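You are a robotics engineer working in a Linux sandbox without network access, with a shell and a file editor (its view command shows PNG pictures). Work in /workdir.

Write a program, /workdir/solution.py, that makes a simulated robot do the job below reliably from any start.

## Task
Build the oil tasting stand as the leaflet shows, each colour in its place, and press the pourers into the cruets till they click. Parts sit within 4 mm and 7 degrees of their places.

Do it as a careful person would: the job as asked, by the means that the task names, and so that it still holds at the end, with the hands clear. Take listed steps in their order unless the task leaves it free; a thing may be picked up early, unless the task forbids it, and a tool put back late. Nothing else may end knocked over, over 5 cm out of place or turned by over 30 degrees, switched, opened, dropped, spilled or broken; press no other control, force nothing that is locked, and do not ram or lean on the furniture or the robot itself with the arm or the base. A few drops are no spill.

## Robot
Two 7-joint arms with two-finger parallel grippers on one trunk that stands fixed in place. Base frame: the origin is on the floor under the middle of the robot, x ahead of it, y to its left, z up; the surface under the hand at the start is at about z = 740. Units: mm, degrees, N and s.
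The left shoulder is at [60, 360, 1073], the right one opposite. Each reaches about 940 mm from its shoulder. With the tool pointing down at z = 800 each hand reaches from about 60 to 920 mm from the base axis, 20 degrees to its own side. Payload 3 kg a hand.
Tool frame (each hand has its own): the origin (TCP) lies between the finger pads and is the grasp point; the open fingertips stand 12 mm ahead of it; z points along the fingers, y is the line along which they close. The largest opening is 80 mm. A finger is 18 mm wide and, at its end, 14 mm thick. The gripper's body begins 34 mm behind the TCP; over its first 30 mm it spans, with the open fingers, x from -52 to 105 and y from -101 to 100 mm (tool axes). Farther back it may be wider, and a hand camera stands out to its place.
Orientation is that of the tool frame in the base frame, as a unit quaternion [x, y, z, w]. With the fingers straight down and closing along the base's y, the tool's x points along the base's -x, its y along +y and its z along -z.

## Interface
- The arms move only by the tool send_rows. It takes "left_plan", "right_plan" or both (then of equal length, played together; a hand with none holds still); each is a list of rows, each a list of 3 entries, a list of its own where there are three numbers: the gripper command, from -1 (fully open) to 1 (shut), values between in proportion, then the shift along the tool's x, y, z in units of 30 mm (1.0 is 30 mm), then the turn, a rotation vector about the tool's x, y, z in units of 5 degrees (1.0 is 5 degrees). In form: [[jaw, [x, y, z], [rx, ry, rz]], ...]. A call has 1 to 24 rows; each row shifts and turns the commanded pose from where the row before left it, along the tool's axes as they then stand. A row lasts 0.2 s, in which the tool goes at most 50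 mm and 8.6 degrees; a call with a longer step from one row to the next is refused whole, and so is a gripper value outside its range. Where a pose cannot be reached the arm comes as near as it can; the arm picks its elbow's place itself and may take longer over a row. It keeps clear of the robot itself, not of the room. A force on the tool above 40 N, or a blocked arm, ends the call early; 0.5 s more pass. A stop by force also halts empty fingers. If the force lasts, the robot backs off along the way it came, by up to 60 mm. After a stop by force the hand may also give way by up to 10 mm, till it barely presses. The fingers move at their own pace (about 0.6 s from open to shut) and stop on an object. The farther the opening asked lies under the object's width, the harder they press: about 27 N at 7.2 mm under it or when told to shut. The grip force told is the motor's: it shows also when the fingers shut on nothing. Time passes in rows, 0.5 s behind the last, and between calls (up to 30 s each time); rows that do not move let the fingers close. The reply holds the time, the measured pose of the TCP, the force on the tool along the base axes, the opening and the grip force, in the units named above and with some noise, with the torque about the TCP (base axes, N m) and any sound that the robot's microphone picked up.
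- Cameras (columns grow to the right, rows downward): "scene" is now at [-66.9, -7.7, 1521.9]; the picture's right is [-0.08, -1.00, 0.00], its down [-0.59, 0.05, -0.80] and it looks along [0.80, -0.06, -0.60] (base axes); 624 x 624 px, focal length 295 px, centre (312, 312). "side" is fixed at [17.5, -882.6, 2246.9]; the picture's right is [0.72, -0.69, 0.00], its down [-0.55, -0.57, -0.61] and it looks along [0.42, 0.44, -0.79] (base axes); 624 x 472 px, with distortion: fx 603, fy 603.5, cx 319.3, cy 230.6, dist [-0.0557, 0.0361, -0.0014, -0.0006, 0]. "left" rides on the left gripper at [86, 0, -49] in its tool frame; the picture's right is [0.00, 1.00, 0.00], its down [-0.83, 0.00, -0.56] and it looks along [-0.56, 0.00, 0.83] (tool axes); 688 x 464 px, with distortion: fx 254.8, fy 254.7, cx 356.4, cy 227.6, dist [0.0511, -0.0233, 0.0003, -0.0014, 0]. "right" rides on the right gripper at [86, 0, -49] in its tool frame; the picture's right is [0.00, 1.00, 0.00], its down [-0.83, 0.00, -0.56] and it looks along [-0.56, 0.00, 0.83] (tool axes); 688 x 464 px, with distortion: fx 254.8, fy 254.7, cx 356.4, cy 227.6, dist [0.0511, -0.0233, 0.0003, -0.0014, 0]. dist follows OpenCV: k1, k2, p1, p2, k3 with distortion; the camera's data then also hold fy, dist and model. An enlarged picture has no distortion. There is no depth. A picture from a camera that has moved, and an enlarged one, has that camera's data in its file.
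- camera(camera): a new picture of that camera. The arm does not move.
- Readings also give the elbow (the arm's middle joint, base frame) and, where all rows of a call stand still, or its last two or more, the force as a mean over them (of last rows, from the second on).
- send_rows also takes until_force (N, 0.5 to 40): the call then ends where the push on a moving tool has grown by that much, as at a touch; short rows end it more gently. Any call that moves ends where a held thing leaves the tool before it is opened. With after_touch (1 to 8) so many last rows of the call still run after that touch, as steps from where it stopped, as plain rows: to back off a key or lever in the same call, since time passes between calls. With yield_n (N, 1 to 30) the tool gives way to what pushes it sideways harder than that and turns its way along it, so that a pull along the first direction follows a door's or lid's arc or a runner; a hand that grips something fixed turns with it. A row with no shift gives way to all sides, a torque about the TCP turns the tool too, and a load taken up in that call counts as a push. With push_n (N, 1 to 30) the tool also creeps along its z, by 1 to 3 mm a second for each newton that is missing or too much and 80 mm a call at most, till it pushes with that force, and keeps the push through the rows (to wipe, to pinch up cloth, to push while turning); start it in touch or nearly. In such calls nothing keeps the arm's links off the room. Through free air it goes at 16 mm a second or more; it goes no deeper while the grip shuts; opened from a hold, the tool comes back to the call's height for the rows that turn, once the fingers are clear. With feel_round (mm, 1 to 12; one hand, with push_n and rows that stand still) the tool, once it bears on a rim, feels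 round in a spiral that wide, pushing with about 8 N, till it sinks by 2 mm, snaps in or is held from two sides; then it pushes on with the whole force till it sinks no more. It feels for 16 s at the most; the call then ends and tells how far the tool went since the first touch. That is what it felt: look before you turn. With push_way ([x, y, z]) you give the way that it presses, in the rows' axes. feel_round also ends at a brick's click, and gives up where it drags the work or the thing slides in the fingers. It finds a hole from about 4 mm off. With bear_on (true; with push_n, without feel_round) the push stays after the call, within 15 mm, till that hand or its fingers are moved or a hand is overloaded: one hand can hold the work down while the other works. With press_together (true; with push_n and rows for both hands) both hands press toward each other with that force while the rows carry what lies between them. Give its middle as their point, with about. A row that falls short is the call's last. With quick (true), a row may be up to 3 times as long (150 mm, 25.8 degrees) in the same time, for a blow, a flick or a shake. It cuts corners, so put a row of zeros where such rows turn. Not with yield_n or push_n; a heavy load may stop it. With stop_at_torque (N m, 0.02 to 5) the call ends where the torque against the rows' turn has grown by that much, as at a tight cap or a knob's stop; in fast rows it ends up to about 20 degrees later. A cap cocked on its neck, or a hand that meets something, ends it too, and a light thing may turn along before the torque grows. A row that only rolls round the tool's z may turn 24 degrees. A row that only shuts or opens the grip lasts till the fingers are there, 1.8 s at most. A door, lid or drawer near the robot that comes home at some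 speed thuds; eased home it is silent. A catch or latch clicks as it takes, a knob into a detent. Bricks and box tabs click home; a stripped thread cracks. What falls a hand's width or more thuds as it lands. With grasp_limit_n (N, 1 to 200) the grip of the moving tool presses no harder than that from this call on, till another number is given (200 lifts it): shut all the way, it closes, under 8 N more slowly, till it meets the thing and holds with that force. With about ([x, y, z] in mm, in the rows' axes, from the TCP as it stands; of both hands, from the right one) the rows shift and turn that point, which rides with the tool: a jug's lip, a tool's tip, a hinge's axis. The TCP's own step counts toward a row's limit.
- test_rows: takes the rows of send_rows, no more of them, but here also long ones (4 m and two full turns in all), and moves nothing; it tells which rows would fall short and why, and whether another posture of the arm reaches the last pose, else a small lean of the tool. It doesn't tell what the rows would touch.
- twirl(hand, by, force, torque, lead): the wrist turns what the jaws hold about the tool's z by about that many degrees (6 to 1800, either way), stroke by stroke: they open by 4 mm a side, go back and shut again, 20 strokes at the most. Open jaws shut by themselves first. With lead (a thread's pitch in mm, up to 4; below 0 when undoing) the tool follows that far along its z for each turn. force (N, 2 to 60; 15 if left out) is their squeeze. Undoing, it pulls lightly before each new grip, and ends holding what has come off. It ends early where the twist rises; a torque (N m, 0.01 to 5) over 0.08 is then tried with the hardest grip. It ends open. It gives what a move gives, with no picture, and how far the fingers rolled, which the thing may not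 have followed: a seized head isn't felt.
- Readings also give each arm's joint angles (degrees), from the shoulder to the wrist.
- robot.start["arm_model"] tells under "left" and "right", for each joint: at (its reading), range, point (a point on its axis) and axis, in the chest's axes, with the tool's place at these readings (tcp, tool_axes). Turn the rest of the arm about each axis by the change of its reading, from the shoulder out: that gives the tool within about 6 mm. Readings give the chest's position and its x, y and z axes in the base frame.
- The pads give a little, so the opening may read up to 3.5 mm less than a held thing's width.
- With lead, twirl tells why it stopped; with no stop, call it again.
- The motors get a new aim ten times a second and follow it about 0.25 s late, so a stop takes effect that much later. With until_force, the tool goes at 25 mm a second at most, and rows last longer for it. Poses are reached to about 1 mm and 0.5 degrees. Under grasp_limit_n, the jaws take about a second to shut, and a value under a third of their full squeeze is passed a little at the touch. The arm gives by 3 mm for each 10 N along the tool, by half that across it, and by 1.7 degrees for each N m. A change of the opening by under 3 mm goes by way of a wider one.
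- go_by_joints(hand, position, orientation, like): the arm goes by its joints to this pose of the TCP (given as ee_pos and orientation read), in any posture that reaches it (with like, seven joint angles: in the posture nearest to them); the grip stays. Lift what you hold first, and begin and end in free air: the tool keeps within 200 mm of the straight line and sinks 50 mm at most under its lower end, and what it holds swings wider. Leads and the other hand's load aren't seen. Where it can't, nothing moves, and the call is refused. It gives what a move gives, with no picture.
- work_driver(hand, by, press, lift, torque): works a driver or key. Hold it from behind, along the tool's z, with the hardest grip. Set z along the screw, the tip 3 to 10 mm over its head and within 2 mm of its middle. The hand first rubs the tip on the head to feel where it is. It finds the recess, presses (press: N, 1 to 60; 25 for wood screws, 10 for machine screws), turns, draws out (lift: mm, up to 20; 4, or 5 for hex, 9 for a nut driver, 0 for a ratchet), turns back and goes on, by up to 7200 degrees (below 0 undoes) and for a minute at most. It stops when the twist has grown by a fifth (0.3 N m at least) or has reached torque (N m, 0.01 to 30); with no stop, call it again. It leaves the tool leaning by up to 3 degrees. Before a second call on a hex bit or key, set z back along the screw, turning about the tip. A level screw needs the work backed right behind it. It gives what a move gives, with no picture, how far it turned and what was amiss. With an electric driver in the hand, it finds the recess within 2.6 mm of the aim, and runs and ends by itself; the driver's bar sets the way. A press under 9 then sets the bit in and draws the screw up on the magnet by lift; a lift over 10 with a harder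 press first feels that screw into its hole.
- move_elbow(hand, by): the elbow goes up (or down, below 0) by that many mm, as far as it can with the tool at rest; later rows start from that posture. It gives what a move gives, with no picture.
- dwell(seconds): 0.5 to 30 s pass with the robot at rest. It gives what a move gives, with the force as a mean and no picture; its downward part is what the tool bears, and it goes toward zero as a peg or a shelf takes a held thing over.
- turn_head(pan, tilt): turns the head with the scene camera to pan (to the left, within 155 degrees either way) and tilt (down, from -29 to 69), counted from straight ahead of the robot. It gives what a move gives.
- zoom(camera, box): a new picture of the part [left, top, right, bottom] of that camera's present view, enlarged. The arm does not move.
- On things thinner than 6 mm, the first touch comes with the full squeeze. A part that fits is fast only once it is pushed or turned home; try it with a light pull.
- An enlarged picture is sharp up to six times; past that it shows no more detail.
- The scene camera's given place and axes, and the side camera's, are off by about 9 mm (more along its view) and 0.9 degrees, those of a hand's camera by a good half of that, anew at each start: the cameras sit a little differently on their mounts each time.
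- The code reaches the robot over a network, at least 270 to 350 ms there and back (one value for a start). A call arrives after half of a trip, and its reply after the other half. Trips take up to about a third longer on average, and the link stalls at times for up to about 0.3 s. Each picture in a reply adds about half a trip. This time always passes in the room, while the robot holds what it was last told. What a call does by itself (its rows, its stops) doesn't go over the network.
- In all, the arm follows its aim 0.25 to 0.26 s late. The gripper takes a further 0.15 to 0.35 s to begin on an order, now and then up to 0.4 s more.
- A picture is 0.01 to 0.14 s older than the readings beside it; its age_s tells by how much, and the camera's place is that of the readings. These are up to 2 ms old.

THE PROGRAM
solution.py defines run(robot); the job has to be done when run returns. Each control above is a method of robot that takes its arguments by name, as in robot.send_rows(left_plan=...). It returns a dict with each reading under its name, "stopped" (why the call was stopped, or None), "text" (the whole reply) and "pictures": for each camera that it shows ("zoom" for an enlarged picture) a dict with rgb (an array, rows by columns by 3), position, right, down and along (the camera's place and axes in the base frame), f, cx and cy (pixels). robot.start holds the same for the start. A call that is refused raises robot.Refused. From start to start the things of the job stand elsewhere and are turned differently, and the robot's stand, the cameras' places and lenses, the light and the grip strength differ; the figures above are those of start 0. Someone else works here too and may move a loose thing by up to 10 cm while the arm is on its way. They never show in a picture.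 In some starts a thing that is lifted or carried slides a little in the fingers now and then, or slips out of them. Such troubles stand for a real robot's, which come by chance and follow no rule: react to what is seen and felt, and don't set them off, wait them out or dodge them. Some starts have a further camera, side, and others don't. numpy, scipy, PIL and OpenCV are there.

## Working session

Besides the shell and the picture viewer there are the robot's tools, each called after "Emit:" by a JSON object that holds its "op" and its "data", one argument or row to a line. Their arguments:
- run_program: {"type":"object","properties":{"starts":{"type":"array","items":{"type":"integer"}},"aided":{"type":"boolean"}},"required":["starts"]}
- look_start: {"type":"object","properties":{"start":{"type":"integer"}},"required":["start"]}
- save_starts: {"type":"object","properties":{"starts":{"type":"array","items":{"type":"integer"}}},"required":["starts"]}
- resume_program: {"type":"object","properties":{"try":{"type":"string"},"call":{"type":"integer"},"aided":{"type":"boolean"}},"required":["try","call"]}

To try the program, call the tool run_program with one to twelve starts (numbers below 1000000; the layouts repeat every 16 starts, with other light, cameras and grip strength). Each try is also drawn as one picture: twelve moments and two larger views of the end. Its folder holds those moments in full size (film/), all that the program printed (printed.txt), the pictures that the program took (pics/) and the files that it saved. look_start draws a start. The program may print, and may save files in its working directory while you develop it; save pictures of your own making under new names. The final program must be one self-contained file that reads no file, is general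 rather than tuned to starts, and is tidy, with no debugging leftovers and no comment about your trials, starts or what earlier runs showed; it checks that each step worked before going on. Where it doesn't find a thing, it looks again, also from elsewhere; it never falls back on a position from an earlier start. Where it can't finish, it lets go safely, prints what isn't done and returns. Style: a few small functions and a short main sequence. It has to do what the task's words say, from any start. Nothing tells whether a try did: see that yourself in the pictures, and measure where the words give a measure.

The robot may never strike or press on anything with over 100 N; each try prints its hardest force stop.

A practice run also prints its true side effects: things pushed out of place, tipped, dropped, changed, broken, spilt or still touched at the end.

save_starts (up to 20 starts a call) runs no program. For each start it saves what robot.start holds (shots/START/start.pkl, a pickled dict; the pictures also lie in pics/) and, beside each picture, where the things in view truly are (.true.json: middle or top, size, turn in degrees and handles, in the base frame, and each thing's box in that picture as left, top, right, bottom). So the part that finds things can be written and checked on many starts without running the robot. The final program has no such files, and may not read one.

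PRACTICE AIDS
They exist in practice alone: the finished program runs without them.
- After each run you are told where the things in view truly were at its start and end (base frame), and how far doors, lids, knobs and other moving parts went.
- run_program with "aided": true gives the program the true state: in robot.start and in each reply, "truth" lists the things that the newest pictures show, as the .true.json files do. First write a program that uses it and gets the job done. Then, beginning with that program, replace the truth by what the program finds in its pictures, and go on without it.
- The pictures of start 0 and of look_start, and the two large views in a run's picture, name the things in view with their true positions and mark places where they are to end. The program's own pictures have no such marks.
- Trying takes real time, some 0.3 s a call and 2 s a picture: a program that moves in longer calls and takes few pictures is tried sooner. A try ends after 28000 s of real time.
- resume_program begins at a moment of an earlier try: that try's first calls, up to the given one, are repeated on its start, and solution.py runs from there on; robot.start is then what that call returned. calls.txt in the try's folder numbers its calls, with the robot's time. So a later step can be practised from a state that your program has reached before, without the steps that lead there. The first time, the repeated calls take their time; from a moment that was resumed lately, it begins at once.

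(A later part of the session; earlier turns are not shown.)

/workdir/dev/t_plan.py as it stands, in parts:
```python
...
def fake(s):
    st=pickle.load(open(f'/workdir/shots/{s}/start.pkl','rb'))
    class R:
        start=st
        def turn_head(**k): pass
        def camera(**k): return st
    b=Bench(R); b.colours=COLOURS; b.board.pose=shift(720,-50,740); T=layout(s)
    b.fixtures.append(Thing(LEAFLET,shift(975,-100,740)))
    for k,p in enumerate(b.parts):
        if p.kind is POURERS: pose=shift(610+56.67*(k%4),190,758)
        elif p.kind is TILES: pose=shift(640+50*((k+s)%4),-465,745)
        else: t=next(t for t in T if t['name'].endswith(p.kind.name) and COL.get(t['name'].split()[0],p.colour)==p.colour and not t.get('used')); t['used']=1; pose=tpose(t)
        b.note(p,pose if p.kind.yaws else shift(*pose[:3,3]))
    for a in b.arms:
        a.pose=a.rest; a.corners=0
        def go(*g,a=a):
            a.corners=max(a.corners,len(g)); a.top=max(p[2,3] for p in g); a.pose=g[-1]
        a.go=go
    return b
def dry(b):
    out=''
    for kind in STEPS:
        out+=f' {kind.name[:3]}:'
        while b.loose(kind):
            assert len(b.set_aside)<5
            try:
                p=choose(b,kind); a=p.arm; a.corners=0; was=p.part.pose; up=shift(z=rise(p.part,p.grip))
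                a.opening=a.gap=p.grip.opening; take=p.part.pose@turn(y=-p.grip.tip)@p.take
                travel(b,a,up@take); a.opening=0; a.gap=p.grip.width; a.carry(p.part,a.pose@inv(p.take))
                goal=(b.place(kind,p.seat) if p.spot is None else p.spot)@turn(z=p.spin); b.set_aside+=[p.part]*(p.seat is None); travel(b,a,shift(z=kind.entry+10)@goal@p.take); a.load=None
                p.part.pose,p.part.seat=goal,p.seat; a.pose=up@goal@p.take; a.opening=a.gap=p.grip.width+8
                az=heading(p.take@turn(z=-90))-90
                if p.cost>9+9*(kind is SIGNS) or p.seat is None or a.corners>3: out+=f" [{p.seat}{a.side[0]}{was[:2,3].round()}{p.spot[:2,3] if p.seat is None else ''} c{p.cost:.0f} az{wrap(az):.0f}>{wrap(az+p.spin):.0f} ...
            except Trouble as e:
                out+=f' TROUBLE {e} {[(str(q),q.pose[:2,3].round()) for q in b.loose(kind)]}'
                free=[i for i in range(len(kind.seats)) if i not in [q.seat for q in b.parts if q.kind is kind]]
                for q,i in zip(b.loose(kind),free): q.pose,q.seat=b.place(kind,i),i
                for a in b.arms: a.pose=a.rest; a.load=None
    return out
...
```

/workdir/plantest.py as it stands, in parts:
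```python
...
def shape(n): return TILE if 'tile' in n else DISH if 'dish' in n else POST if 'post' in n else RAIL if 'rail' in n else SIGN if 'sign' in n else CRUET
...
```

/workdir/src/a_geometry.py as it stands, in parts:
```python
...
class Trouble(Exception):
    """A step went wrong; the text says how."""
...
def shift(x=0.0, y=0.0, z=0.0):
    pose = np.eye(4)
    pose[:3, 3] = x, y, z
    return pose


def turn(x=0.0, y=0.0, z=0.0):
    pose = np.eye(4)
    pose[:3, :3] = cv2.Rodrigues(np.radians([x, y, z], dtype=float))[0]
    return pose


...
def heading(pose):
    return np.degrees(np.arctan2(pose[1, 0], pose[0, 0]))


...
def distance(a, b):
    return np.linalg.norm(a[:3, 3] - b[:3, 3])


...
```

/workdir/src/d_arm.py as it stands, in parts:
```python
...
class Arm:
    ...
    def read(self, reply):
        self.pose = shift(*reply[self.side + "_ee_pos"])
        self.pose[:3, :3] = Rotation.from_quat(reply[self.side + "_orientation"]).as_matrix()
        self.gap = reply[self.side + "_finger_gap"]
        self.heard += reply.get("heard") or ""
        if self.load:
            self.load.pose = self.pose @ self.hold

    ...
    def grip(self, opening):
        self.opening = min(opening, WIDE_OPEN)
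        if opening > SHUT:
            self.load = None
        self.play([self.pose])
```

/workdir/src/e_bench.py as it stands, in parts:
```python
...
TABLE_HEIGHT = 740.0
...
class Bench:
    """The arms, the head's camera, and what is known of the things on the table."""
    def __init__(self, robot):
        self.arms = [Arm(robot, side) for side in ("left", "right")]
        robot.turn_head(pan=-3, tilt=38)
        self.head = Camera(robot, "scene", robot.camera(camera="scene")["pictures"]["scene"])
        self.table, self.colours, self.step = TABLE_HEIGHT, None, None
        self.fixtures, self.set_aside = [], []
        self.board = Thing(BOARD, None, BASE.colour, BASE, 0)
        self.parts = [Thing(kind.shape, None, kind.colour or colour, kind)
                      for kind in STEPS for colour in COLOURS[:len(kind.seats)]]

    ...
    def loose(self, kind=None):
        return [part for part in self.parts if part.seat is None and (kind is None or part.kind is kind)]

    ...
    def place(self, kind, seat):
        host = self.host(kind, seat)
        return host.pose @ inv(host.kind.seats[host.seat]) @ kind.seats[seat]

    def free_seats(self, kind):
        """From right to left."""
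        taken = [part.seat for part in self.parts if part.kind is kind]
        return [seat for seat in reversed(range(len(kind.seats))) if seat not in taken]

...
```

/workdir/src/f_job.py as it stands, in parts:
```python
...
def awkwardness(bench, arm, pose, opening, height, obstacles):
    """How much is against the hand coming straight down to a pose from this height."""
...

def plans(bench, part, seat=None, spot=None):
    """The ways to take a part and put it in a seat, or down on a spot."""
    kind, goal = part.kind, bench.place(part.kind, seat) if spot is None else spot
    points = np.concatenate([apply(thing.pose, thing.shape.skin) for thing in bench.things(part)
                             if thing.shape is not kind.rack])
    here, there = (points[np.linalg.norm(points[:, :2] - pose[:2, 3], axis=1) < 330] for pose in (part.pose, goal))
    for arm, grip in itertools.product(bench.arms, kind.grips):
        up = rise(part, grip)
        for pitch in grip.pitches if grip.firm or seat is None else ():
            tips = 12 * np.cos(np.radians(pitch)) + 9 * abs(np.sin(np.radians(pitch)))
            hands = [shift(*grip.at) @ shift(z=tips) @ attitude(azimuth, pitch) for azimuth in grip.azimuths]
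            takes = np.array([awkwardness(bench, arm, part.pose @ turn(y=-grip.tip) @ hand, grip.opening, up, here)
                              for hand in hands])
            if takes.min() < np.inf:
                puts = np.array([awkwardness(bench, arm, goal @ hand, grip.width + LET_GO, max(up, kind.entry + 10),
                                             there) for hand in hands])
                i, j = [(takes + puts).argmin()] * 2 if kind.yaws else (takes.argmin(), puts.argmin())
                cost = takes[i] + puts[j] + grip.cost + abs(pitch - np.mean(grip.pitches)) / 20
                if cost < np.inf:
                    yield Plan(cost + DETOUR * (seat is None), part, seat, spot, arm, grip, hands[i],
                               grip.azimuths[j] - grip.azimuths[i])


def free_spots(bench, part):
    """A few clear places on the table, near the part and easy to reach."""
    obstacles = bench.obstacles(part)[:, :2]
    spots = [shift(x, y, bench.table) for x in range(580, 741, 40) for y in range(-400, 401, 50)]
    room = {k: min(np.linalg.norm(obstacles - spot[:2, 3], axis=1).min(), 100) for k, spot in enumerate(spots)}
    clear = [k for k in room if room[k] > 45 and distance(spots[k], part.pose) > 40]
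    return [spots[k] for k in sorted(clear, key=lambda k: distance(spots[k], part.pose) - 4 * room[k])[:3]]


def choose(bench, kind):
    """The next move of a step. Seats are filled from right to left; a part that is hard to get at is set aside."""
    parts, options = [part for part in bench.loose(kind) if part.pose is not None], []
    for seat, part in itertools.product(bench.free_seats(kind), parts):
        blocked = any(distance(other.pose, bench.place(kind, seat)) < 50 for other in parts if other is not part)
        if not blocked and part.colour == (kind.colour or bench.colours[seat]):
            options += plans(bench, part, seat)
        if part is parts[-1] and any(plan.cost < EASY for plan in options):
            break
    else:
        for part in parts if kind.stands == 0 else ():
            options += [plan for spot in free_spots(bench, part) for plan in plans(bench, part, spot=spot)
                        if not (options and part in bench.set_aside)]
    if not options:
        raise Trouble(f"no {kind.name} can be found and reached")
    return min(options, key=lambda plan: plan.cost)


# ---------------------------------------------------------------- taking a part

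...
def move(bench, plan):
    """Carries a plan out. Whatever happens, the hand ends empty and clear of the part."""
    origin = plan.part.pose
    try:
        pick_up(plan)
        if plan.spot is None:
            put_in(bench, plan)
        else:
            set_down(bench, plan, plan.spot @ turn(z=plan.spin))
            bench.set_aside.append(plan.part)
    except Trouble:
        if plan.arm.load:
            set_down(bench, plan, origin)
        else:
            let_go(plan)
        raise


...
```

```bash
cd /workdir && export OMP_NUM_THREADS=1 OPENBLAS_NUM_THREADS=1; cat > dev/ed.py <<'EOF'
def edit(name, *pairs):
    f=f'/workdir/src/{name}.py' if '/' not in name else name
    s=open(f).read()
    for a,b in pairs:
        assert s.count(a)==1,(name,a,s.count(a))
        s=s.replace(a,b)
    open(f,'w').write(s)
def between(name,a,b,new):
    f=f'/workdir/src/{name}.py'; s=open(f).read(); i=s.index(a); j=s.index(b,i) if b else len(s)
    open(f,'w').write(s[:i]+new+s[j:])
EOF
cd dev && python3 - <<'EOF'
from ed import *
between('f_job','def free_spots(','# ---------------------------------------------------------------- taking a part','''def belongs(bench, part, seat):
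    return part.colour == (part.kind.colour or bench.colours[seat])


def detours(bench, part):
    """The ways to set a part aside, on a clear spot near it from which it is easy to build in."""
    obstacles, seats = bench.obstacles(part)[:, :2], bench.free_seats(part.kind)
    spots = [shift(x, y, bench.table) for x in range(580, 781, 40) for y in range(-400, 401, 50)]
    spots = [(min(np.linalg.norm(obstacles - spot[:2, 3], axis=1).min(), 90), spot) for spot in spots]
    for room, spot in sorted(spots, key=lambda one: distance(one[1], part.pose) - 5 * one[0] + 999 * (one[0] < 45))[:12]:
        ways = list(plans(bench, part, spot=spot)) if room > 45 else []
        if ways and any(plan.cost < EASY for seat in seats if belongs(bench, part, seat)
                        for plan in plans(bench, part, seat, start=spot)):
            return ways
    return []


def choose(bench, kind):
    """The next move of a step. Seats are filled from right to left; a part that is hard to get at is set aside."""
    parts, options = [part for part in bench.loose(kind) if part.pose is not None], []
    for seat in bench.free_seats(kind):
        in_the_way = [part for part in parts if distance(part.pose, bench.place(kind, seat)) < 50]
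        for part in in_the_way or parts:
            options += plans(bench, part, seat) if belongs(bench, part, seat) else []
        if any(plan.cost < EASY for plan in options):
            break
    else:
        options += [plan for part in parts if not kind.rack for plan in detours(bench, part)]
    if not options:
        raise Trouble(f"no {kind.name} can be found and reached")
    return min(options, key=lambda plan: plan.cost)


''')
edit('f_job',
('''def plans(bench, part, seat=None, spot=None):
    """The ways to take a part and put it in a seat, or down on a spot."""
    kind, goal = part.kind, bench.place(part.kind, seat) if spot is None else spot
''','''def plans(bench, part, start, seat=None, spot=None):
    """The ways to take a part that stands at the start and put it in a seat, or down on a spot."""
    kind, goal = part.kind, bench.place(part.kind, seat) if spot is None else spot
'''),
('for pose in (part.pose, goal))','for pose in (start, goal))'),
('awkwardness(bench, arm, part.pose @ turn(y=-grip.tip) @ hand','awkwardness(bench, arm, start @ turn(y=-grip.tip) @ hand'),
('plans(bench, part, spot=spot)','plans(bench, part, part.pose, spot=spot)'),
('plans(bench, part, seat, start=spot)','plans(bench, part, spot, seat)'),
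('plans(bench, part, seat) if belongs','plans(bench, part, part.pose, seat) if belongs'),
('            bench.set_aside.append(plan.part)\n',''))
edit('e_bench',('self.table, self.colours, self.step = TABLE_HEIGHT, None, None\n        self.fixtures, self.set_aside = [], []','self.table, self.colours, self.step, self.fixtures = TABLE_HEIGHT, None, None, []'))
edit('/workdir/dev/t_plan.py',("b=Bench(R);","b=Bench(R); b.set_aside=[];"))
EOF
cd ..; (python3 dev/t_plan.py 0 1 2 3 4 5 6 7 > v/o0.txt 2>&1 &  python3 dev/t_plan.py 8 9 10 11 12 13 14 15 > v/o1.txt 2>&1; wait); cat v/o0.txt v/o1.txt
```

```text
0 19  til: dis: pos: [Nonel[848. 141.][620. 400.] c11 az-15>-15 p15 g1 z966] rai: cru: pou: sig:
1 21  til: dis: pos: [Nonel[850. 166.][580. 300.] c9 az30>30 p30 g1 z927] rai: cru: pou: sig:
2 19  til: dis: [Noner[ 801. -382.][ 740. -350.] c9 az0>-15 p45 g0 z896] pos: rai: cru: pou: sig:
3 27  til: dis: pos: rai: cru: pou: sig:
4 19  til: dis: pos: [Nonel[900. 146.][580. 300.] c15 az-15>-15 p25 g1 z907] rai: cru: pou: sig:
5 26  til: dis: [0r[ 797. -299.] c2 az0>30 p20 g0 SIDE z841] pos: [Nonel[830. 179.][620. 300.] c10 az30>30 p40 g1 z967] rai: cru: pou: sig:
6 18  til: dis: pos: rai: cru: pou: sig:
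7 20  til: dis: pos: [Noner[ 826. -346.][ 740. -350.] c12 az-30>-30 p55 g1 z856] rai: cru: pou: sig:
8 21  til: dis: pos: [Nonel[849. 195.][580. 300.] c10 az-15>-15 p15 g1 z946] [Noner[ 904. -286.][ 740. -350.] c11 az-60>-60 p50 g1 z867] rai: cru: pou: sig:
9 20  til: dis: [Noner[ 810. -374.][ 740. -350.] c10 az0>-30 p50 g0 z896] pos: rai: cru: pou: sig:
10 17  til: dis: pos: rai: cru: pou: sig:
11 25  til: dis: pos: rai: cru: pou: sig:
12 27  til: dis: [2r[ 789. -357.] c5 az-60>30 p25 g0 SIDE z841] pos: [1r[ 902. -252.] c9 az-90>-90 p50 g0 z857] rai: cru: pou: sig:
13 26  til: dis: pos: [Noner[ 890. -282.][ 740. -350.] c10 az-30>-30 p40 g1 z867] rai: cru: pou: sig:
14 19  til: dis: pos: [Noner[ 820. -355.][ 740. -350.] c12 az-60>-60 p55 g1 z856] rai: cru: pou: sig:
15 20  til: dis: pos: rai: cru: pou: sig:
```

```bash
cd /workdir/dev && export OMP_NUM_THREADS=1 OPENBLAS_NUM_THREADS=1; python3 - <<'EOF'
from ed import *
between('f_job','def detours(','def choose(','''def free_spots(bench, part):
    """Clear places on the table for a part, the nearest first; none lies farther out than the part does."""
    obstacles, (x, y) = bench.obstacles(part)[:, :2], part.pose[:2, 3]
    needed = np.linalg.norm(part.shape.corners[:, :2], axis=1).max() + 16
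    for step in sorted(itertools.product(range(0, -281, -35), range(-175, 176, 35)), key=np.linalg.norm):
        spot = shift(x + step[0], y + step[1], bench.table)
        on_table = spot[0, 3] > 560 and abs(spot[1, 3]) < max(abs(y) + 1, 400)
        if on_table and np.linalg.norm(obstacles - spot[:2, 3], axis=1).min() > needed:
            yield from (spot @ turn(z=yaw) for yaw in ((0, 20, -20) if part.kind.yaws else (0,)))


def detours(bench, part):
    """The ways to set a part aside, on the nearest spot from which it is easy to build in."""
    seats = [seat for seat in bench.free_seats(part.kind) if belongs(bench, part, seat)]
    for spot in itertools.islice(free_spots(bench, part), 45):
        if any(plan.cost < EASY - 3 for seat in seats for plan in plans(bench, part, spot, seat)):
            ways = list(plans(bench, part, part.pose, spot=spot))
            if ways:
                return ways
    return []


''')
edit('/workdir/dev/t_plan.py',("{p.spot[:2,3] if p.seat is None else ''}","{np.r_[p.spot[:2,3],heading(p.spot)].round() if p.seat is None else ''}"))
EOF
cd ..; (python3 dev/t_plan.py 0 1 2 4 5  > v/o0.txt 2>&1 &  python3 dev/t_plan.py 7 8 9 13 14 > v/o1.txt 2>&1; wait); cat v/o0.txt v/o1.txt
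```

```text
0 21  til: dis: pos: [Nonel[848. 141.][848. 141.  20.] c12 az30>30 p40 g1 z857] rai: cru: pou: sig:
1 18  til: dis: pos: [Nonel[850. 166.][780.  26.  20.] c11 az30>30 p30 g1 z867] rai: cru: pou: sig:
2 19  til: dis: [Noner[ 801. -382.][ 801. -347.    0.] c9 az0>0 p45 g0 z802] [2r[ 801. -347.] c5 az15>30 p10 g0 SIDE z840] pos: rai: cru: pou: sig:
4 16  til: dis: pos: [Nonel[900. 146.][760.  41.   0.] c9 az-15>-15 p45 g1 z867] rai: cru: pou: sig:
5 20  til: dis: [0r[ 797. -299.] c2 az0>30 p20 g0 SIDE z841] pos: [Nonel[830. 179.][760.  74.   0.] c10 az-15>-15 p15 g1 z866] rai: cru: pou: sig:
7 21  til: dis: pos: [Noner[ 826. -346.][ 826. -311.   20.] c16 az-30>-30 p55 g1 z866] rai: cru: pou: sig:
8 22  til: dis: pos: [Nonel[849. 195.][779.  90.   0.] c10 az-15>-15 p15 g1 z866] [Noner[ 904. -286.][ 869. -251.    0.] c13 az-60>-60 p50 g1 z867] rai: cru: pou: sig:
9 20  til: dis: [Noner[ 810. -374.][ 775. -374.    0.] c9 az0>-15 p50 g0 z896] pos: rai: cru: pou: sig:
13 20  til: dis: pos: [Noner[ 890. -282.][ 890. -282.  -20.] c10 az-15>-15 p50 g1 z867] rai: cru: pou: sig:
14 18  til: dis: pos: [Noner[ 820. -355.][ 820. -320.   20.] c12 az-75>-75 p55 g1 z856] rai: cru: pou: sig:
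```

```bash
cd /workdir; wc -l src/*.py dev/*.py; cat src/a_geometry.py src/b0_camera.py
```

```text
   261 src/a_geometry.py
    32 src/b0_camera.py
   249 src/b1_view.py
    78 src/c_plan.py
    75 src/d_arm.py
   166 src/e_bench.py
   289 src/f_job.py
   174 dev/aided.py
    26 dev/colstats.py
    10 dev/ed.py
    32 dev/exp1.py
    16 dev/exp2.py
    18 dev/exp3.py
    64 dev/notes.py
    57 dev/offline.py
    39 dev/record.py
    17 dev/t_aim.py
    23 dev/t_bias.py
    18 dev/t_bias2.py
    17 dev/t_bias3.py
     8 dev/t_cal.py
    17 dev/t_cal2.py
     9 dev/t_cruet.py
    30 dev/t_dims.py
    36 dev/t_dims2.py
    16 dev/t_false.py
    12 dev/t_hold.py
     4 dev/t_leaf.py
    13 dev/t_leaf2.py
    10 dev/t_mask.py
    18 dev/t_parts.py
    52 dev/t_plan.py
    13 dev/t_pre.py
    10 dev/t_sign.py
    17 dev/t_small.py
    17 dev/t_survey.py
    14 dev/t_track.py
  1957 total
"""Builds the oil tasting stand in the order of its leaflet. Lengths in mm, angles in degrees."""
import contextlib
import itertools
from collections import namedtuple
from dataclasses import dataclass

import cv2
import numpy as np
from scipy.optimize import least_squares
from scipy.spatial import ConvexHull
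from scipy.spatial.distance import cdist
from scipy.spatial.transform import Rotation


class Trouble(Exception):
    """A step went wrong; the text says how."""


# ---------------------------------------------------------------- poses (4 x 4 matrices)

def shift(x=0.0, y=0.0, z=0.0):
    pose = np.eye(4)
    pose[:3, 3] = x, y, z
    return pose


def turn(x=0.0, y=0.0, z=0.0):
    pose = np.eye(4)
    pose[:3, :3] = cv2.Rodrigues(np.radians([x, y, z], dtype=float))[0]
    return pose


def nudge(six):
    return shift(*six[:3]) @ turn(*six[3:])


def inv(pose):
    return np.linalg.inv(pose)


def apply(pose, points):
    return points @ pose[:3, :3].T + pose[:3, 3]


def rotvec(pose):
    return Rotation.from_matrix(pose[:3, :3]).as_rotvec(degrees=True)


def heading(pose):
    return np.degrees(np.arctan2(pose[1, 0], pose[0, 0]))


def lean(pose):
    return np.degrees(np.arccos(np.clip(pose[2, 2], -1, 1)))


def wrap(angle, period=360):
    return (angle + period / 2) % period - period / 2


def distance(a, b):
    return np.linalg.norm(a[:3, 3] - b[:3, 3])


def angle(a, b):
    return np.linalg.norm(rotvec(inv(a) @ b))


def at_height(pose, z):
    return shift(z=z - pose[2, 3]) @ pose


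def upright(pose):
    return shift(*pose[:3, 3]) @ turn(z=heading(pose))


def between(a, b, step):
    """Evenly spaced poses from a (left out) to b."""
    spin = rotvec(inv(a) @ b)
    count = int(np.ceil(max(distance(a, b) / step, angle(a, b) / 7.5, 1)))
    return [shift(*(b - a)[:3, 3] * t) @ a @ turn(*spin * t) for t in np.arange(1, count + 1) / count]


def attitude(azimuth, pitch):
    """Fingers down, then pitched toward the azimuth; the camera rides on the far side."""
    return turn(z=azimuth) @ turn(y=-pitch) @ turn(x=180)


# ---------------------------------------------------------------- shapes
# A solid is convex: a stack of level rings. A thing's origin is the middle of its foot,
# with x pointing away from the person who faces it.

def circle(radius, z, x=0.0, y=0.0):
    a = np.linspace(0, 2 * np.pi, 48, endpoint=False)
    return np.c_[x + radius * np.cos(a), y + radius * np.sin(a), np.full(len(a), z)]


def oblong(depth, width, z, x=0.0, y=0.0, bevel=0.01):
    a, b = depth / 2, width / 2
    half = [(a, bevel - b), (a, b - bevel), (a - bevel, b), (bevel - a, b)]
    return np.array([(x + s * u, y + s * v, z) for s in (1, -1) for u, v in half])


def turned(*profile, x=0.0):
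    return np.array([circle(radius, z, x) for radius, z in profile])


def block(depth, width, low, high, bevel=0.01, x=0.0, y=0.0):
    return np.array([oblong(depth, width, z, x, y, bevel) for z in (low, high)])


def resample(ring, step):
    """Points at even steps round a closed polygon, and the side that each lies on."""
    sides = np.roll(ring, -1, 0) - ring
    lengths = np.linalg.norm(sides, axis=1)
    ends = np.cumsum(lengths)
    count = max(int(ends[-1] / step), 1)
    at = (np.arange(count) + 0.5) * ends[-1] / count
    side = np.minimum(np.searchsorted(ends, at), len(ring) - 1)
    share = 1 - (ends[side] - at) / np.maximum(lengths[side], 1e-9)
    return side, share


def on_ring(ring, side, share):
    return ring[side] + share[:, None] * (ring[(side + 1) % len(ring)] - ring[side])


def unit(vectors):
    return vectors / np.maximum(np.linalg.norm(vectors, axis=-1, keepdims=True), 1e-9)


def box_distances(boxes, points):
    """How far each point lies from the nearest of the boxes; below 0 inside."""
    beyond = np.maximum(boxes[:, None, 0] - points, points - boxes[:, None, 1])
    return (np.linalg.norm(np.maximum(beyond, 0), axis=2) + np.minimum(beyond.max(2), 0)).min(0)


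def edges_of(solid, step):
    """Points along a solid's edges, each with the edge's direction and the normals of its two faces."""
    along, rising = np.roll(solid, -1, 1) - solid, solid[1:] - solid[:-1]
    cap = np.broadcast_to((0.0, 0.0, 1.0), solid[:1].shape)
    faces = np.concatenate([-cap, unit(np.cross(along[1:] + along[:-1], rising)), cap])
    rows = []
    for level, ring in enumerate(solid):
        side, share = resample(ring, step)
        rows.append(np.stack([on_ring(ring, side, share), along[level, side], *faces[level:level + 2, side]], 1))
    for level, up in enumerate(rising):
        count = round(np.linalg.norm(up, axis=1).mean() / step)
        rows += [np.stack([solid[level] + up * (k + 0.5) / count, up, faces[level + 1],
                           np.roll(faces[level + 1], 1, 0)], 1) for k in range(count)]
    return np.concatenate(rows)


class Shape:
    """Solids, and the rims of the holes in their top faces."""

    def __init__(self, solids, rims=(), step=2.0):
        self.corners = np.concatenate([solid.reshape(-1, 3) for solid in solids])
        self.height = self.corners[:, 2].max()
        self.boxes = np.array([(solid.min((0, 1)), solid.max((0, 1))) for solid in solids])
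        self.hulls = [np.unique(ConvexHull(solid.reshape(-1, 3)).equations.round(3), axis=0) for solid in solids]
        self.edges = np.concatenate([edges_of(solid, step) for solid in solids]
                                    + [edges_of(rim[None], step) * [[1], [1], [0], [0]] for rim in rims])
        rings = [low + (high - low) * t for solid in solids for low, high in zip(solid, solid[1:])
                 for t in np.linspace(1, 0, int(np.abs(high - low).max() / 6) + 1, endpoint=False)]
        self.skin = np.concatenate([on_ring(ring, *resample(ring, 6)) for ring in rings])
        cloud = np.random.default_rng(0).uniform(self.corners.min(0), self.corners.max(0), (2000, 3))
        inside = np.any([(cloud @ hull[:, :3].T + hull[:, 3] < -2).all(1) for hull in self.hulls], axis=0)
        self.core = cloud[inside][:40]

    def hides(self, eye, points, grown):
        """Which points this shape, grown by a margin, hides from the eye."""
        hidden = np.zeros(len(points), bool)
        for hull in self.hulls:
            start, end = hull[:, :3] @ eye + hull[:, 3] - grown, points @ hull[:, :3].T + hull[:, 3] - grown
            crossing = start / (start - end + 1e-12)
            enters, leaves = np.where(end < start, crossing, 0).max(1), np.where(end < start, 1, crossing).min(1)
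            hidden |= np.maximum(enters, 0) < np.minimum(leaves, 1)
        return hidden

    def outline(self, eye):
        """The points on the edges that show to the eye, and the edges' directions."""
        points, along, one, other = self.edges.transpose(1, 0, 2)
        facing = [((eye - points) * normal).sum(1) >= 0 for normal in (one, other)]
        shown = np.flatnonzero((facing[0] != facing[1]) | (facing[0] & ((one * other).sum(1) < 0.75)))
        shown = shown[~self.hides(eye, points[shown], -0.3)]
        return points[shown], unit(along[shown])


# ---------------------------------------------------------------- the kit

COLOURS = "yellow", "green", "red", "blue"
LANES = (102, 34, -34, -102)                # left to right, on the board
BOARD_TOP, SEAT_DEPTH = 24.0, 14.0
SEAT = BOARD_TOP - SEAT_DEPTH
BOARD_EDGE = BOARD_TOP - 1.5                # edges are bevelled; the shapes give them where they show
BOARD = Shape([block(188, 360, 2, BOARD_EDGE)],
              [oblong(7.2, 45.2, BOARD_EDGE, -80, y) for y in LANES]
              + [circle(24.9, BOARD_EDGE, -34, y) for y in LANES]
              + [oblong(25, 25, BOARD_EDGE, 36, y) for y in (156, -156)] + [oblong(14.8, 25, BOARD_EDGE, 79)], 4.0)
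TILE = Shape([block(5.6, 42.8, 0, 39.3)])
DISH = Shape([turned((22.5, 0), (24, 1.5), (24, 28.2), (22.8, 28.7))], [circle(20.4, 28.7)])
POST = Shape([block(24, 24, 0, 63.6, 0.5), turned((4, 62), (4, 81), (2.8, 83), (1, 84))])
RAIL = Shape([block(57, 344, 0, 8.7)],
             [circle(23.3, 8.7, 0, y) for y in LANES] + [circle(4.8, 8.7, 0, y) for y in (156, -156)], 4.0)
CRUET = Shape([turned((20.7, 0), (21.7, 1), (21.7, 74), (19.3, 84), (9, 101)), turned((11.9, 88), (11.9, 113.3))],
              [circle(7.1, 113.3)])
POURER = Shape([turned((6, -13), (6, 1)), turned((11.1, 0), (11.1, 12.3)), turned((4.4, 11), (2.1, 44))], step=1.5)
SIGN = Shape([block(14, 24, 0, 179, 0.8), block(8, 130, 177, 221)])
# The leaflet leans back; its origin is under the middle of the row of discs in its plan of the stand.
LEAFLET = Shape([np.array([oblong(4, 424, 0, -15, 101), oblong(4, 424, 264, 135, 101)])], step=50.0)
DISC_HEIGHT, DISC_SIZE, DISC_PITCH = 30.8, 17.0, 25.1

# A grip: the point that the fingertips' lowest edge comes to, the thing's width there, the opening on the way,
# the ways that the hand may face and pitch, how much is against it, how far it tips the thing to reach it,
# and whether it is firm enough to build the thing in.
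Grip = namedtuple("Grip", "at width opening azimuths pitches cost tip firm", defaults=(0, 0, True))
# A kind of part: its colour (None: that of its lane), the height at which it stands ready, in what rack, turned
# how (None: it is round), its grips, its seats on the board, what takes it in there, and how deep.
Kind = namedtuple("Kind", "name shape colour stands rack yaws grips seats host entry")
ANY_WAY, PITCHES = range(-180, 180, 15), range(0, 60, 5)


def seats(x, ys, z):
    return [shift(x, y, z) for y in ys]


BASE = Kind("board", BOARD, "walnut", 0, None, range(-21, 22, 3), [], [np.eye(4)], None, 0)
TILES = Kind("tile", TILE, None, 5, Shape([block(54, 58, -5, 12)]), range(-45, 46, 15),
             [Grip((0, 0, 19), 44, 58, [0], PITCHES), Grip((0, 0, 26), 44, 54, [0], PITCHES, 2)],
             seats(-80, LANES, SEAT), BASE, SEAT_DEPTH)
DISHES = Kind("dish", DISH, None, 0, None, None,
              [Grip((0, 0, 17), 47, 66, ANY_WAY, PITCHES), Grip((0, 0, 17), 47, 55, ANY_WAY, PITCHES, 3)],
              seats(-34, LANES, SEAT), BASE, SEAT_DEPTH)
POSTS = Kind("post", POST, "oak", 0, None, range(-45, 45, 10),
             [Grip((0, 0, 42), 24, 44, [0, 90, -90], PITCHES), Grip((0, 0, 68), 8, 28, ANY_WAY, PITCHES, 2, 0, False)],
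             seats(36, (156, -156), SEAT), BASE, SEAT_DEPTH)
RAILS = Kind("rail", RAIL, "oak", 12, None, range(-16, 17, 2),
             [Grip((0, 0, 2), 22, 44, [0], PITCHES), Grip((0, -68, 2), 22, 44, [0], PITCHES, 4)],
             seats(36, [0], SEAT + 65.5), BASE, 20)
CRUETS = Kind("cruet", CRUET, None, 0, None, None, [Grip((0, 0, 99), 24, 46, ANY_WAY, PITCHES)],
              seats(36, LANES, BOARD_TOP), RAILS, 60)
POURERS = Kind("pourer", POURER, "steel", 18, Shape([block(36, 36, -18, -2)]), None,
               [Grip((0, 0, 3), 22, 40, ANY_WAY, PITCHES)], seats(36, LANES, BOARD_TOP + 115), CRUETS, 13)
SIGNS = Kind("sign", SIGN, "slate", 5, Shape([block(44, 54, -5, 20)]), range(-45, 46, 15),
             [Grip((0, side * 10, 190), 8, 38, [side * 90], range(-25, 10, 5), 2 * tip, tip)
              for side in (1, -1) for tip in (0, 2, 3, 4)], seats(79, [0], SEAT), BASE, SEAT_DEPTH)
STEPS = TILES, DISHES, POSTS, RAILS, CRUETS, POURERS, SIGNS


@dataclass(eq=False)
class Thing:
    """Something on the table. A part has a kind; once it is built in, it also has the number of its seat."""
    shape: Shape
    pose: np.ndarray = None
    colour: str = None
    kind: Kind = None
    seat: int = None

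    def __str__(self):
        return f"{self.colour} {self.kind.name}"


# ---------------------------------------------------------------- cameras

def camera_pose(picture):
    pose = shift(*picture["position"])
    pose[:3, :3] = Rotation.from_matrix(np.c_[picture["right"], picture["down"], picture["along"]]).as_matrix()
    return pose


class Camera:
    """A camera on the head or on a hand, and how far it sits off its given place."""

    def __init__(self, robot, name, picture, arm=None):
        self.robot, self.name, self.arm = robot, name, arm
        self.error, self.white = np.eye(4), None
        self.mount = inv(arm.pose) @ camera_pose(picture) if arm else camera_pose(picture)
        self.f, self.centre = picture["f"], np.array([picture["cx"], picture["cy"]])
        self.size = np.array(picture["rgb"].shape[1::-1])

    def look(self, points=None, margin=0.0):
        """A picture, enlarged to hold the points with a margin round them."""
        low, high = np.zeros(2), self.size
        if points is not None:
            seen = apply(inv((self.arm.pose @ self.mount if self.arm else self.mount) @ self.error), points)
            depth = np.maximum(seen[:, 2:], 20)
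            pixels, border = seen[:, :2] / depth * self.f + self.centre, margin / depth * self.f
            low, high = (pixels - border).min(0), (pixels + border).max(0)
        span = self.size * np.clip(((high - low) / self.size).max(), 1 / 6, 1)
        low = np.clip((low + high - span) / 2, 0, self.size - span)
        reply = self.robot.zoom(camera=self.name, box=[int(v) for v in (*low, *low + span)])
        return View(reply["pictures"]["zoom"], self)
```

```bash
cd /workdir; cat src/b1_view.py
```

```text
# ---------------------------------------------------------------- seeing

HUES = {"yellow": (38, 64, 0.25), "green": (85, 175, 0.13), "red": (-25, 11, 0.3), "blue": (205, 245, 0.2),
        "oak": (24, 37, 0.33), "walnut": (9, 26, 0.18)}      # least hue, most hue, least saturation
FAINT_EDGE = 0.015
TABLE = np.array([(x, y) for x in range(480, 1040, 3) for y in range(-640, 640, 3)], float)


def sample(image, pixels):
    flat = pixels.reshape(-1, 2).astype(np.float32)
    padded = np.resize(flat, (len(flat) // 1024 + 1, 1024, 2))
    values = cv2.remap(image, padded, None, cv2.INTER_LINEAR)
    return values.reshape(-1, *image.shape[2:])[:len(flat)].reshape(*pixels.shape[:-1], *image.shape[2:])


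class View:
    """A picture, and the geometry that goes with it."""

    def __init__(self, picture, camera):
        self.camera, self.given = camera, camera_pose(picture)
        self.f, self.centre = picture["f"], np.array([picture["cx"], picture["cy"]]) - 0.5
        self.size = np.array(picture["rgb"].shape[1::-1])
        rgb = cv2.GaussianBlur(picture["rgb"].astype(np.float32), (0, 0), 1.0)
        if camera.white is None:
            grey = rgb[rgb.min(2) > 0.65 * rgb.max(2)]
            camera.white = np.median(grey[grey.sum(1) > np.median(grey.sum(1))], axis=0)
        self.rgb = rgb / camera.white
        light = 8 * (cv2.blur(self.rgb.mean(2), (7, 7))[..., None] + 0.2)
        dx, dy = cv2.Sobel(self.rgb, -1, 1, 0) / light, cv2.Sobel(self.rgb, -1, 0, 1) / light
        self.slopes = np.dstack([(dx * dx).mean(2), (dy * dy).mean(2), (dx * dy).mean(2)])
        xx, yy, xy = cv2.split(self.slopes)
        self.grain = {0: np.dstack([xx - yy, 2 * xy]) / (xx + yy + FAINT_EDGE ** 2)[..., None]}
        self.hand = camera.arm.hand() if camera.arm else []

    @property
    def eye(self):
        return self.given @ self.camera.error

    def project(self, points, eye=None):
        seen = apply(inv(self.eye if eye is None else eye), points)
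        return seen[..., :2] / np.maximum(seen[..., 2:], 1) * self.f + self.centre

    def scale(self, point):
        """Pixels to the mm at a point."""
        return self.f / max(apply(inv(self.eye), point)[2], 40)

    def shows(self, points, others):
        """Which points lie in the picture, and not behind the hand or the other things."""
        pixels = self.project(points)
        shown = ((pixels > 3) & (pixels < self.size - 4)).all(1)
        for other in [*self.hand, *others]:
            covered, back = self.project(apply(other.pose, other.shape.corners)), inv(other.pose)
            near = shown & ((pixels > covered.min(0) - 8) & (pixels < covered.max(0) + 8)).all(1)
            if near.any():
                shown[near] = ~other.shape.hides(apply(back, self.eye[:3, 3]), apply(back, points[near]), 1.0)
        return shown

    def outline(self, shape, pose, others):
        """The shape's points that should show as edges, their pixels, and the directions across them."""
        points, along = shape.outline(apply(inv(pose), self.eye[:3, 3]))
        pixels = self.project(apply(pose, points))
        steps = self.project(apply(pose, points + along * 0.1)) - pixels
        depths = apply(inv(self.eye) @ pose, points)[:, 2]
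        lengths = np.linalg.norm(steps, axis=1) * depths * self.shows(apply(pose, points), others)
        even = np.diff(np.floor(np.cumsum(lengths) / max(lengths.max(initial=0), 1e-9)), prepend=0) > 0
        return points[even], pixels[even], unit(steps[even])[:, ::-1] * (1, -1)

    def match(self, shape, pose, others, reach):
        """The outline's points, the directions across it, the edges met that way, and how plain they are."""
        points, pixels, across = self.outline(shape, pose, others)
        span = max(reach * self.scale(pose[:3, 3]), 1.5)
        steps = np.arange(-np.ceil(span) - 1, np.ceil(span) + 1.1, 0.5)
        xx, yy, xy = sample(self.slopes, pixels[:, None] + across[:, None] * steps[:, None]).transpose(2, 0, 1)
        a, b = across.T[:, :, None]
        strength = np.sqrt(np.maximum((a * a - b * b) * (xx - yy) + 4 * a * b * xy, 0))
        before, at, after = strength[:, :-2], strength[:, 1:-1], strength[:, 2:]
        worth = (at >= before) * (at > after) * at / (at + FAINT_EDGE) * np.exp(-0.5 * (steps[1:-1] / span) ** 2)
        best = np.arange(len(points)), worth.argmax(1)
        between_steps = (before - after)[best] / np.minimum((before - 2 * at + after)[best], -1e-9) / 4
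        offset = steps[1:-1][best[1]] + np.clip(between_steps, -0.5, 0.5)
        plain = (worth[best] > 0) * at[best] ** 2 / (at[best] ** 2 + FAINT_EDGE ** 2)
        return points, across, pixels + across * offset[:, None], plain

    def misfit(self, match, pose, eye=None):
        """How far each matched point lies from its edge, in shares of what is to be expected."""
        points, across, edges, _ = match
        expected = max(0.25 * self.scale(pose[:3, 3]), 0.4)
        return ((self.project(apply(pose, points), eye) - edges) * across).sum(1) / expected

    def support(self, shape, pose, others=()):
        """The share of the outline that the picture bears out."""
        match = self.match(shape, pose, others, 1.0)
        return (match[3] * np.exp(-(self.misfit(match, pose) / 3) ** 2)).sum() / (len(match[3]) + 10)

    def mask(self, colour):
        hue, saturation, value = cv2.split(cv2.cvtColor(self.rgb, cv2.COLOR_RGB2HSV))
        if colour == "slate":
            return np.maximum((saturation < 0.4) & (value < 0.45), self.mask("oak"))
        if colour == "steel":
            glinting = cv2.blur(np.linalg.norm(self.grain[0], axis=2), (7, 7)) > 0.3
            return ((saturation < 0.25) & glinting).astype(np.float32)
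        low, high, least = HUES[colour]
        return (((hue - low) % 360 < high - low) & (saturation > least)).astype(np.float32)

    def likeness(self, shape, poses, others, blur):
        """For poses close to the first one: how well the outline lies on edges that run its way."""
        points, _, across = self.outline(shape, poses[0], others)
        every = slice(None, None, len(points) // 150 + 1)
        sigma = np.ceil(2 * blur * self.scale(poses[0, :3, 3])) / 2
        if sigma not in self.grain:
            self.grain[sigma] = cv2.GaussianBlur(self.grain[0], (0, 0), sigma)
        a, b = across[every].T
        met = sample(self.grain[sigma], self.project(placed(poses, points[every])))
        return (met * np.c_[a * a - b * b, 2 * a * b]).sum((1, 2)) / (len(a) + 10)


def placed(poses, points):
    return points @ poses[:, :3, :3].transpose(0, 2, 1) + poses[:, None, :3, 3]


def soften(misfit, weight):
    return np.sign(misfit) * np.sqrt(weight * np.log1p(misfit ** 2))


def settle(view, shape, pose, play, others=(), pivot=None):
    """Fits a pose to the edges. The play tells how far it may be off along and about the pivot's axes."""
    pivot, play = pose if pivot is None else pivot, np.array(play, float)
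    rest = inv(pivot) @ pose

    def moved(shares):
        return pivot @ nudge(shares * play) @ rest

    count = min(int(6 * np.prod(1 + play / (1, 1, 1, 2, 2, 2))), 3000)
    tries = np.r_[np.zeros((1, 6)), np.random.default_rng(0).uniform(-1, 1, (count, 6))]
    scores = view.likeness(shape, np.array([moved(t) for t in tries]), others, 0.7)
    shares = tries[(scores * (1 - 0.15 * (tries[:, play > 0] ** 2).mean(1))).argmax()]
    for reach in (2.0, 1.2, 0.8, 0.8):
        match = view.match(shape, moved(shares), others, reach)
        shares = least_squares(lambda s: np.r_[soften(view.misfit(match, moved(s)), match[3]), 2 * s],
                               shares, max_nfev=12).x
    return moved(shares)


def racked(kind, pose):
    return [Thing(kind.rack, pose)] if kind.rack else []


def showing(views, shape, pose, others):
    """The views that show a shape, and the weight of each; in all the weights come to nearly 1."""
    shares = {view: view.shows(apply(pose, shape.core), others).mean() for view in views}
    return {view: share / (sum(shares.values()) + 0.05) for view, share in shares.items() if share > 0.2}


def guesses(masks, kind, level, others):
    """The few poses in which a part that stands upright at this level would best explain the pictures."""
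    middle = kind.shape.core.mean(0)
    spots = np.c_[TABLE, np.full(len(TABLE), level)]
    spots = spots[sum(sample(cv2.dilate(mask, np.ones((7, 7))), view.project(spots + middle))
                      for view, mask in masks.items()) > 0]
    for other, z in itertools.product(others, (10, middle[2])):
        if other.shape is not kind.rack:
            spots = spots[box_distances(other.shape.boxes, apply(inv(other.pose), spots + (0, 0, z))) > 8]
    best = {}
    for yaw in kind.yaws or [0]:
        poses = np.tile(turn(z=yaw), (len(spots), 1, 1))
        poses[:, :3, 3] = spots
        covers = {view: sample(mask, view.project(placed(poses, kind.shape.core))).mean(1)
                  for view, mask in masks.items()}
        most = np.max(list(covers.values()), axis=0)
        patches = np.where(most > 0.3, (spots[:, :2] // 40) @ (100, 1), 0)
        for patch in np.unique(patches[patches > 0]):
            near = np.flatnonzero(patches == patch)
            near = near[np.argsort(-most[near])]
            beside = [*others, *racked(kind, poses[near[0]])]
            scores = np.zeros(len(near))
            for view, weight in showing(masks, kind.shape, poses[near[0]], beside).items():
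                scores += weight * view.likeness(kind.shape, poses[near], beside, 1.3) * covers[view][near] ** 0.5
            best[scores.max()] = poses[near[scores.argmax()]]
    return [best[score] for score in sorted(best, reverse=True)[:6]]


def judge(masks, kind, pose, others, play=3.0):
    """How plainly the pictures show a part near a pose, by its edges and its colour, and where exactly."""
    beside, fits = [*others, *racked(kind, pose)], [(0.0, pose)]
    for view, weight in showing(masks, kind.shape, pose, beside).items():
        fit = settle(view, kind.shape, pose, (play, play, 0, 0, 0, kind.yaws.step * play / 6 if kind.yaws else 0), beside)
        core = apply(fit, kind.shape.core)
        filled = sample(masks[view], view.project(core))[view.shows(core, beside)]
        fits.append((weight * view.support(kind.shape, fit, beside) * min(2 * filled.sum() / (len(filled) + 1), 1), fit))
    return sum(quality for quality, _ in fits), max(fits, key=lambda one: one[0])[1]


def find(views, part, levels, others=(), likely=()):
    """How plainly the pictures show a part, standing at one of the levels or in a likely place, and its pose."""
    masks = {view: view.mask(part.colour) for view in views}
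    for view, twin in itertools.product(views, others):
        for box in twin.shape.boxes if twin.colour == part.colour else []:
            corners = apply(twin.pose, np.array(list(itertools.product(*box.T))))
            cv2.fillConvexPoly(masks[view], cv2.convexHull(view.project(corners).astype(np.int32)), 0)
    poses = [pose for level in levels for pose in guesses(masks, part.kind, level, others)]
    found = [judge(masks, part.kind, pose, others) for pose in [*likely, *poses]]
    return max(found, key=lambda one: one[0], default=(0.0, None))


def calibrate(sightings):
    """From views of the board, each with its rough pose: its true pose, and how the cameras sit on their mounts."""
    cameras = list({view.camera: None for view, _ in sightings})
    matches = [(view, view.match(BOARD, settle(view, BOARD, seen, (4, 4, 6, 0.7, 0.7, 0.7)), (), 0.8))
               for view, seen in sightings]
    spreads = np.array([(5, 5, 5, 0.5, 0.5, 0.5) if camera.arm else (9, 9, 12, 0.9, 0.9, 0.9) for camera in cameras])

    def unpack(values):
        board = sightings[-1][1] @ shift(*values[:3]) @ turn(z=values[3])
        return board, dict(zip(cameras, map(nudge, values[4:].reshape(-1, 6) * spreads)))

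    def misfits(values):
        board, errors = unpack(values)
        return np.concatenate([view.misfit(match, board, view.given @ errors[view.camera]) * match[3]
                               for view, match in matches] + [values[4:]])

    rough = least_squares(misfits, np.zeros(4 + spreads.size), loss="soft_l1").x
    board, errors = unpack(least_squares(misfits, rough, loss="cauchy").x)
    for camera in cameras:
        camera.error = errors[camera]
    return board


def read_leaflet(view, table):
    """The colours from left to right in the leaflet's plan, and the leaflet's pose; None if the plan is not seen."""
    discs, dark = [], (view.rgb.max(2) < 0.75).astype(np.float32)
    for colour in COLOURS:
        _, _, boxes, middles = cv2.connectedComponentsWithStats(view.mask(colour).astype(np.uint8))
        discs.append([])
        for (*_, width, height, area), middle in zip(boxes[1:], middles[1:]):
            ray = view.eye[:3, :3] @ np.r_[(middle - view.centre) / view.f, 1]
            place = view.eye[:3, 3] + ray * (table + DISC_HEIGHT - view.eye[2, 3]) / ray[2]
            size = DISC_SIZE * view.scale(place)
            rim = sample(dark, middle + circle(0.75 * size, 0)[:, :2]).mean()
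            if 0.7 < width / size < 1.35 and area > 0.65 * width * height > 0.3 * size ** 2 and rim > 0.7:
                discs[-1].append((colour, place))
    for row in itertools.product(*discs):
        colours, places = zip(*sorted(row, key=lambda disc: -disc[1][1]))
        across = (places[0] - places[3]) / 3
        if abs(np.linalg.norm(across) - DISC_PITCH) < 2 and np.abs(np.diff(places, axis=0) + across).max() < 3:
            middle = np.mean(places, axis=0)
            return colours, shift(*middle[:2], table) @ turn(z=np.degrees(np.arctan2(-across[0], across[1])))
    return None
```

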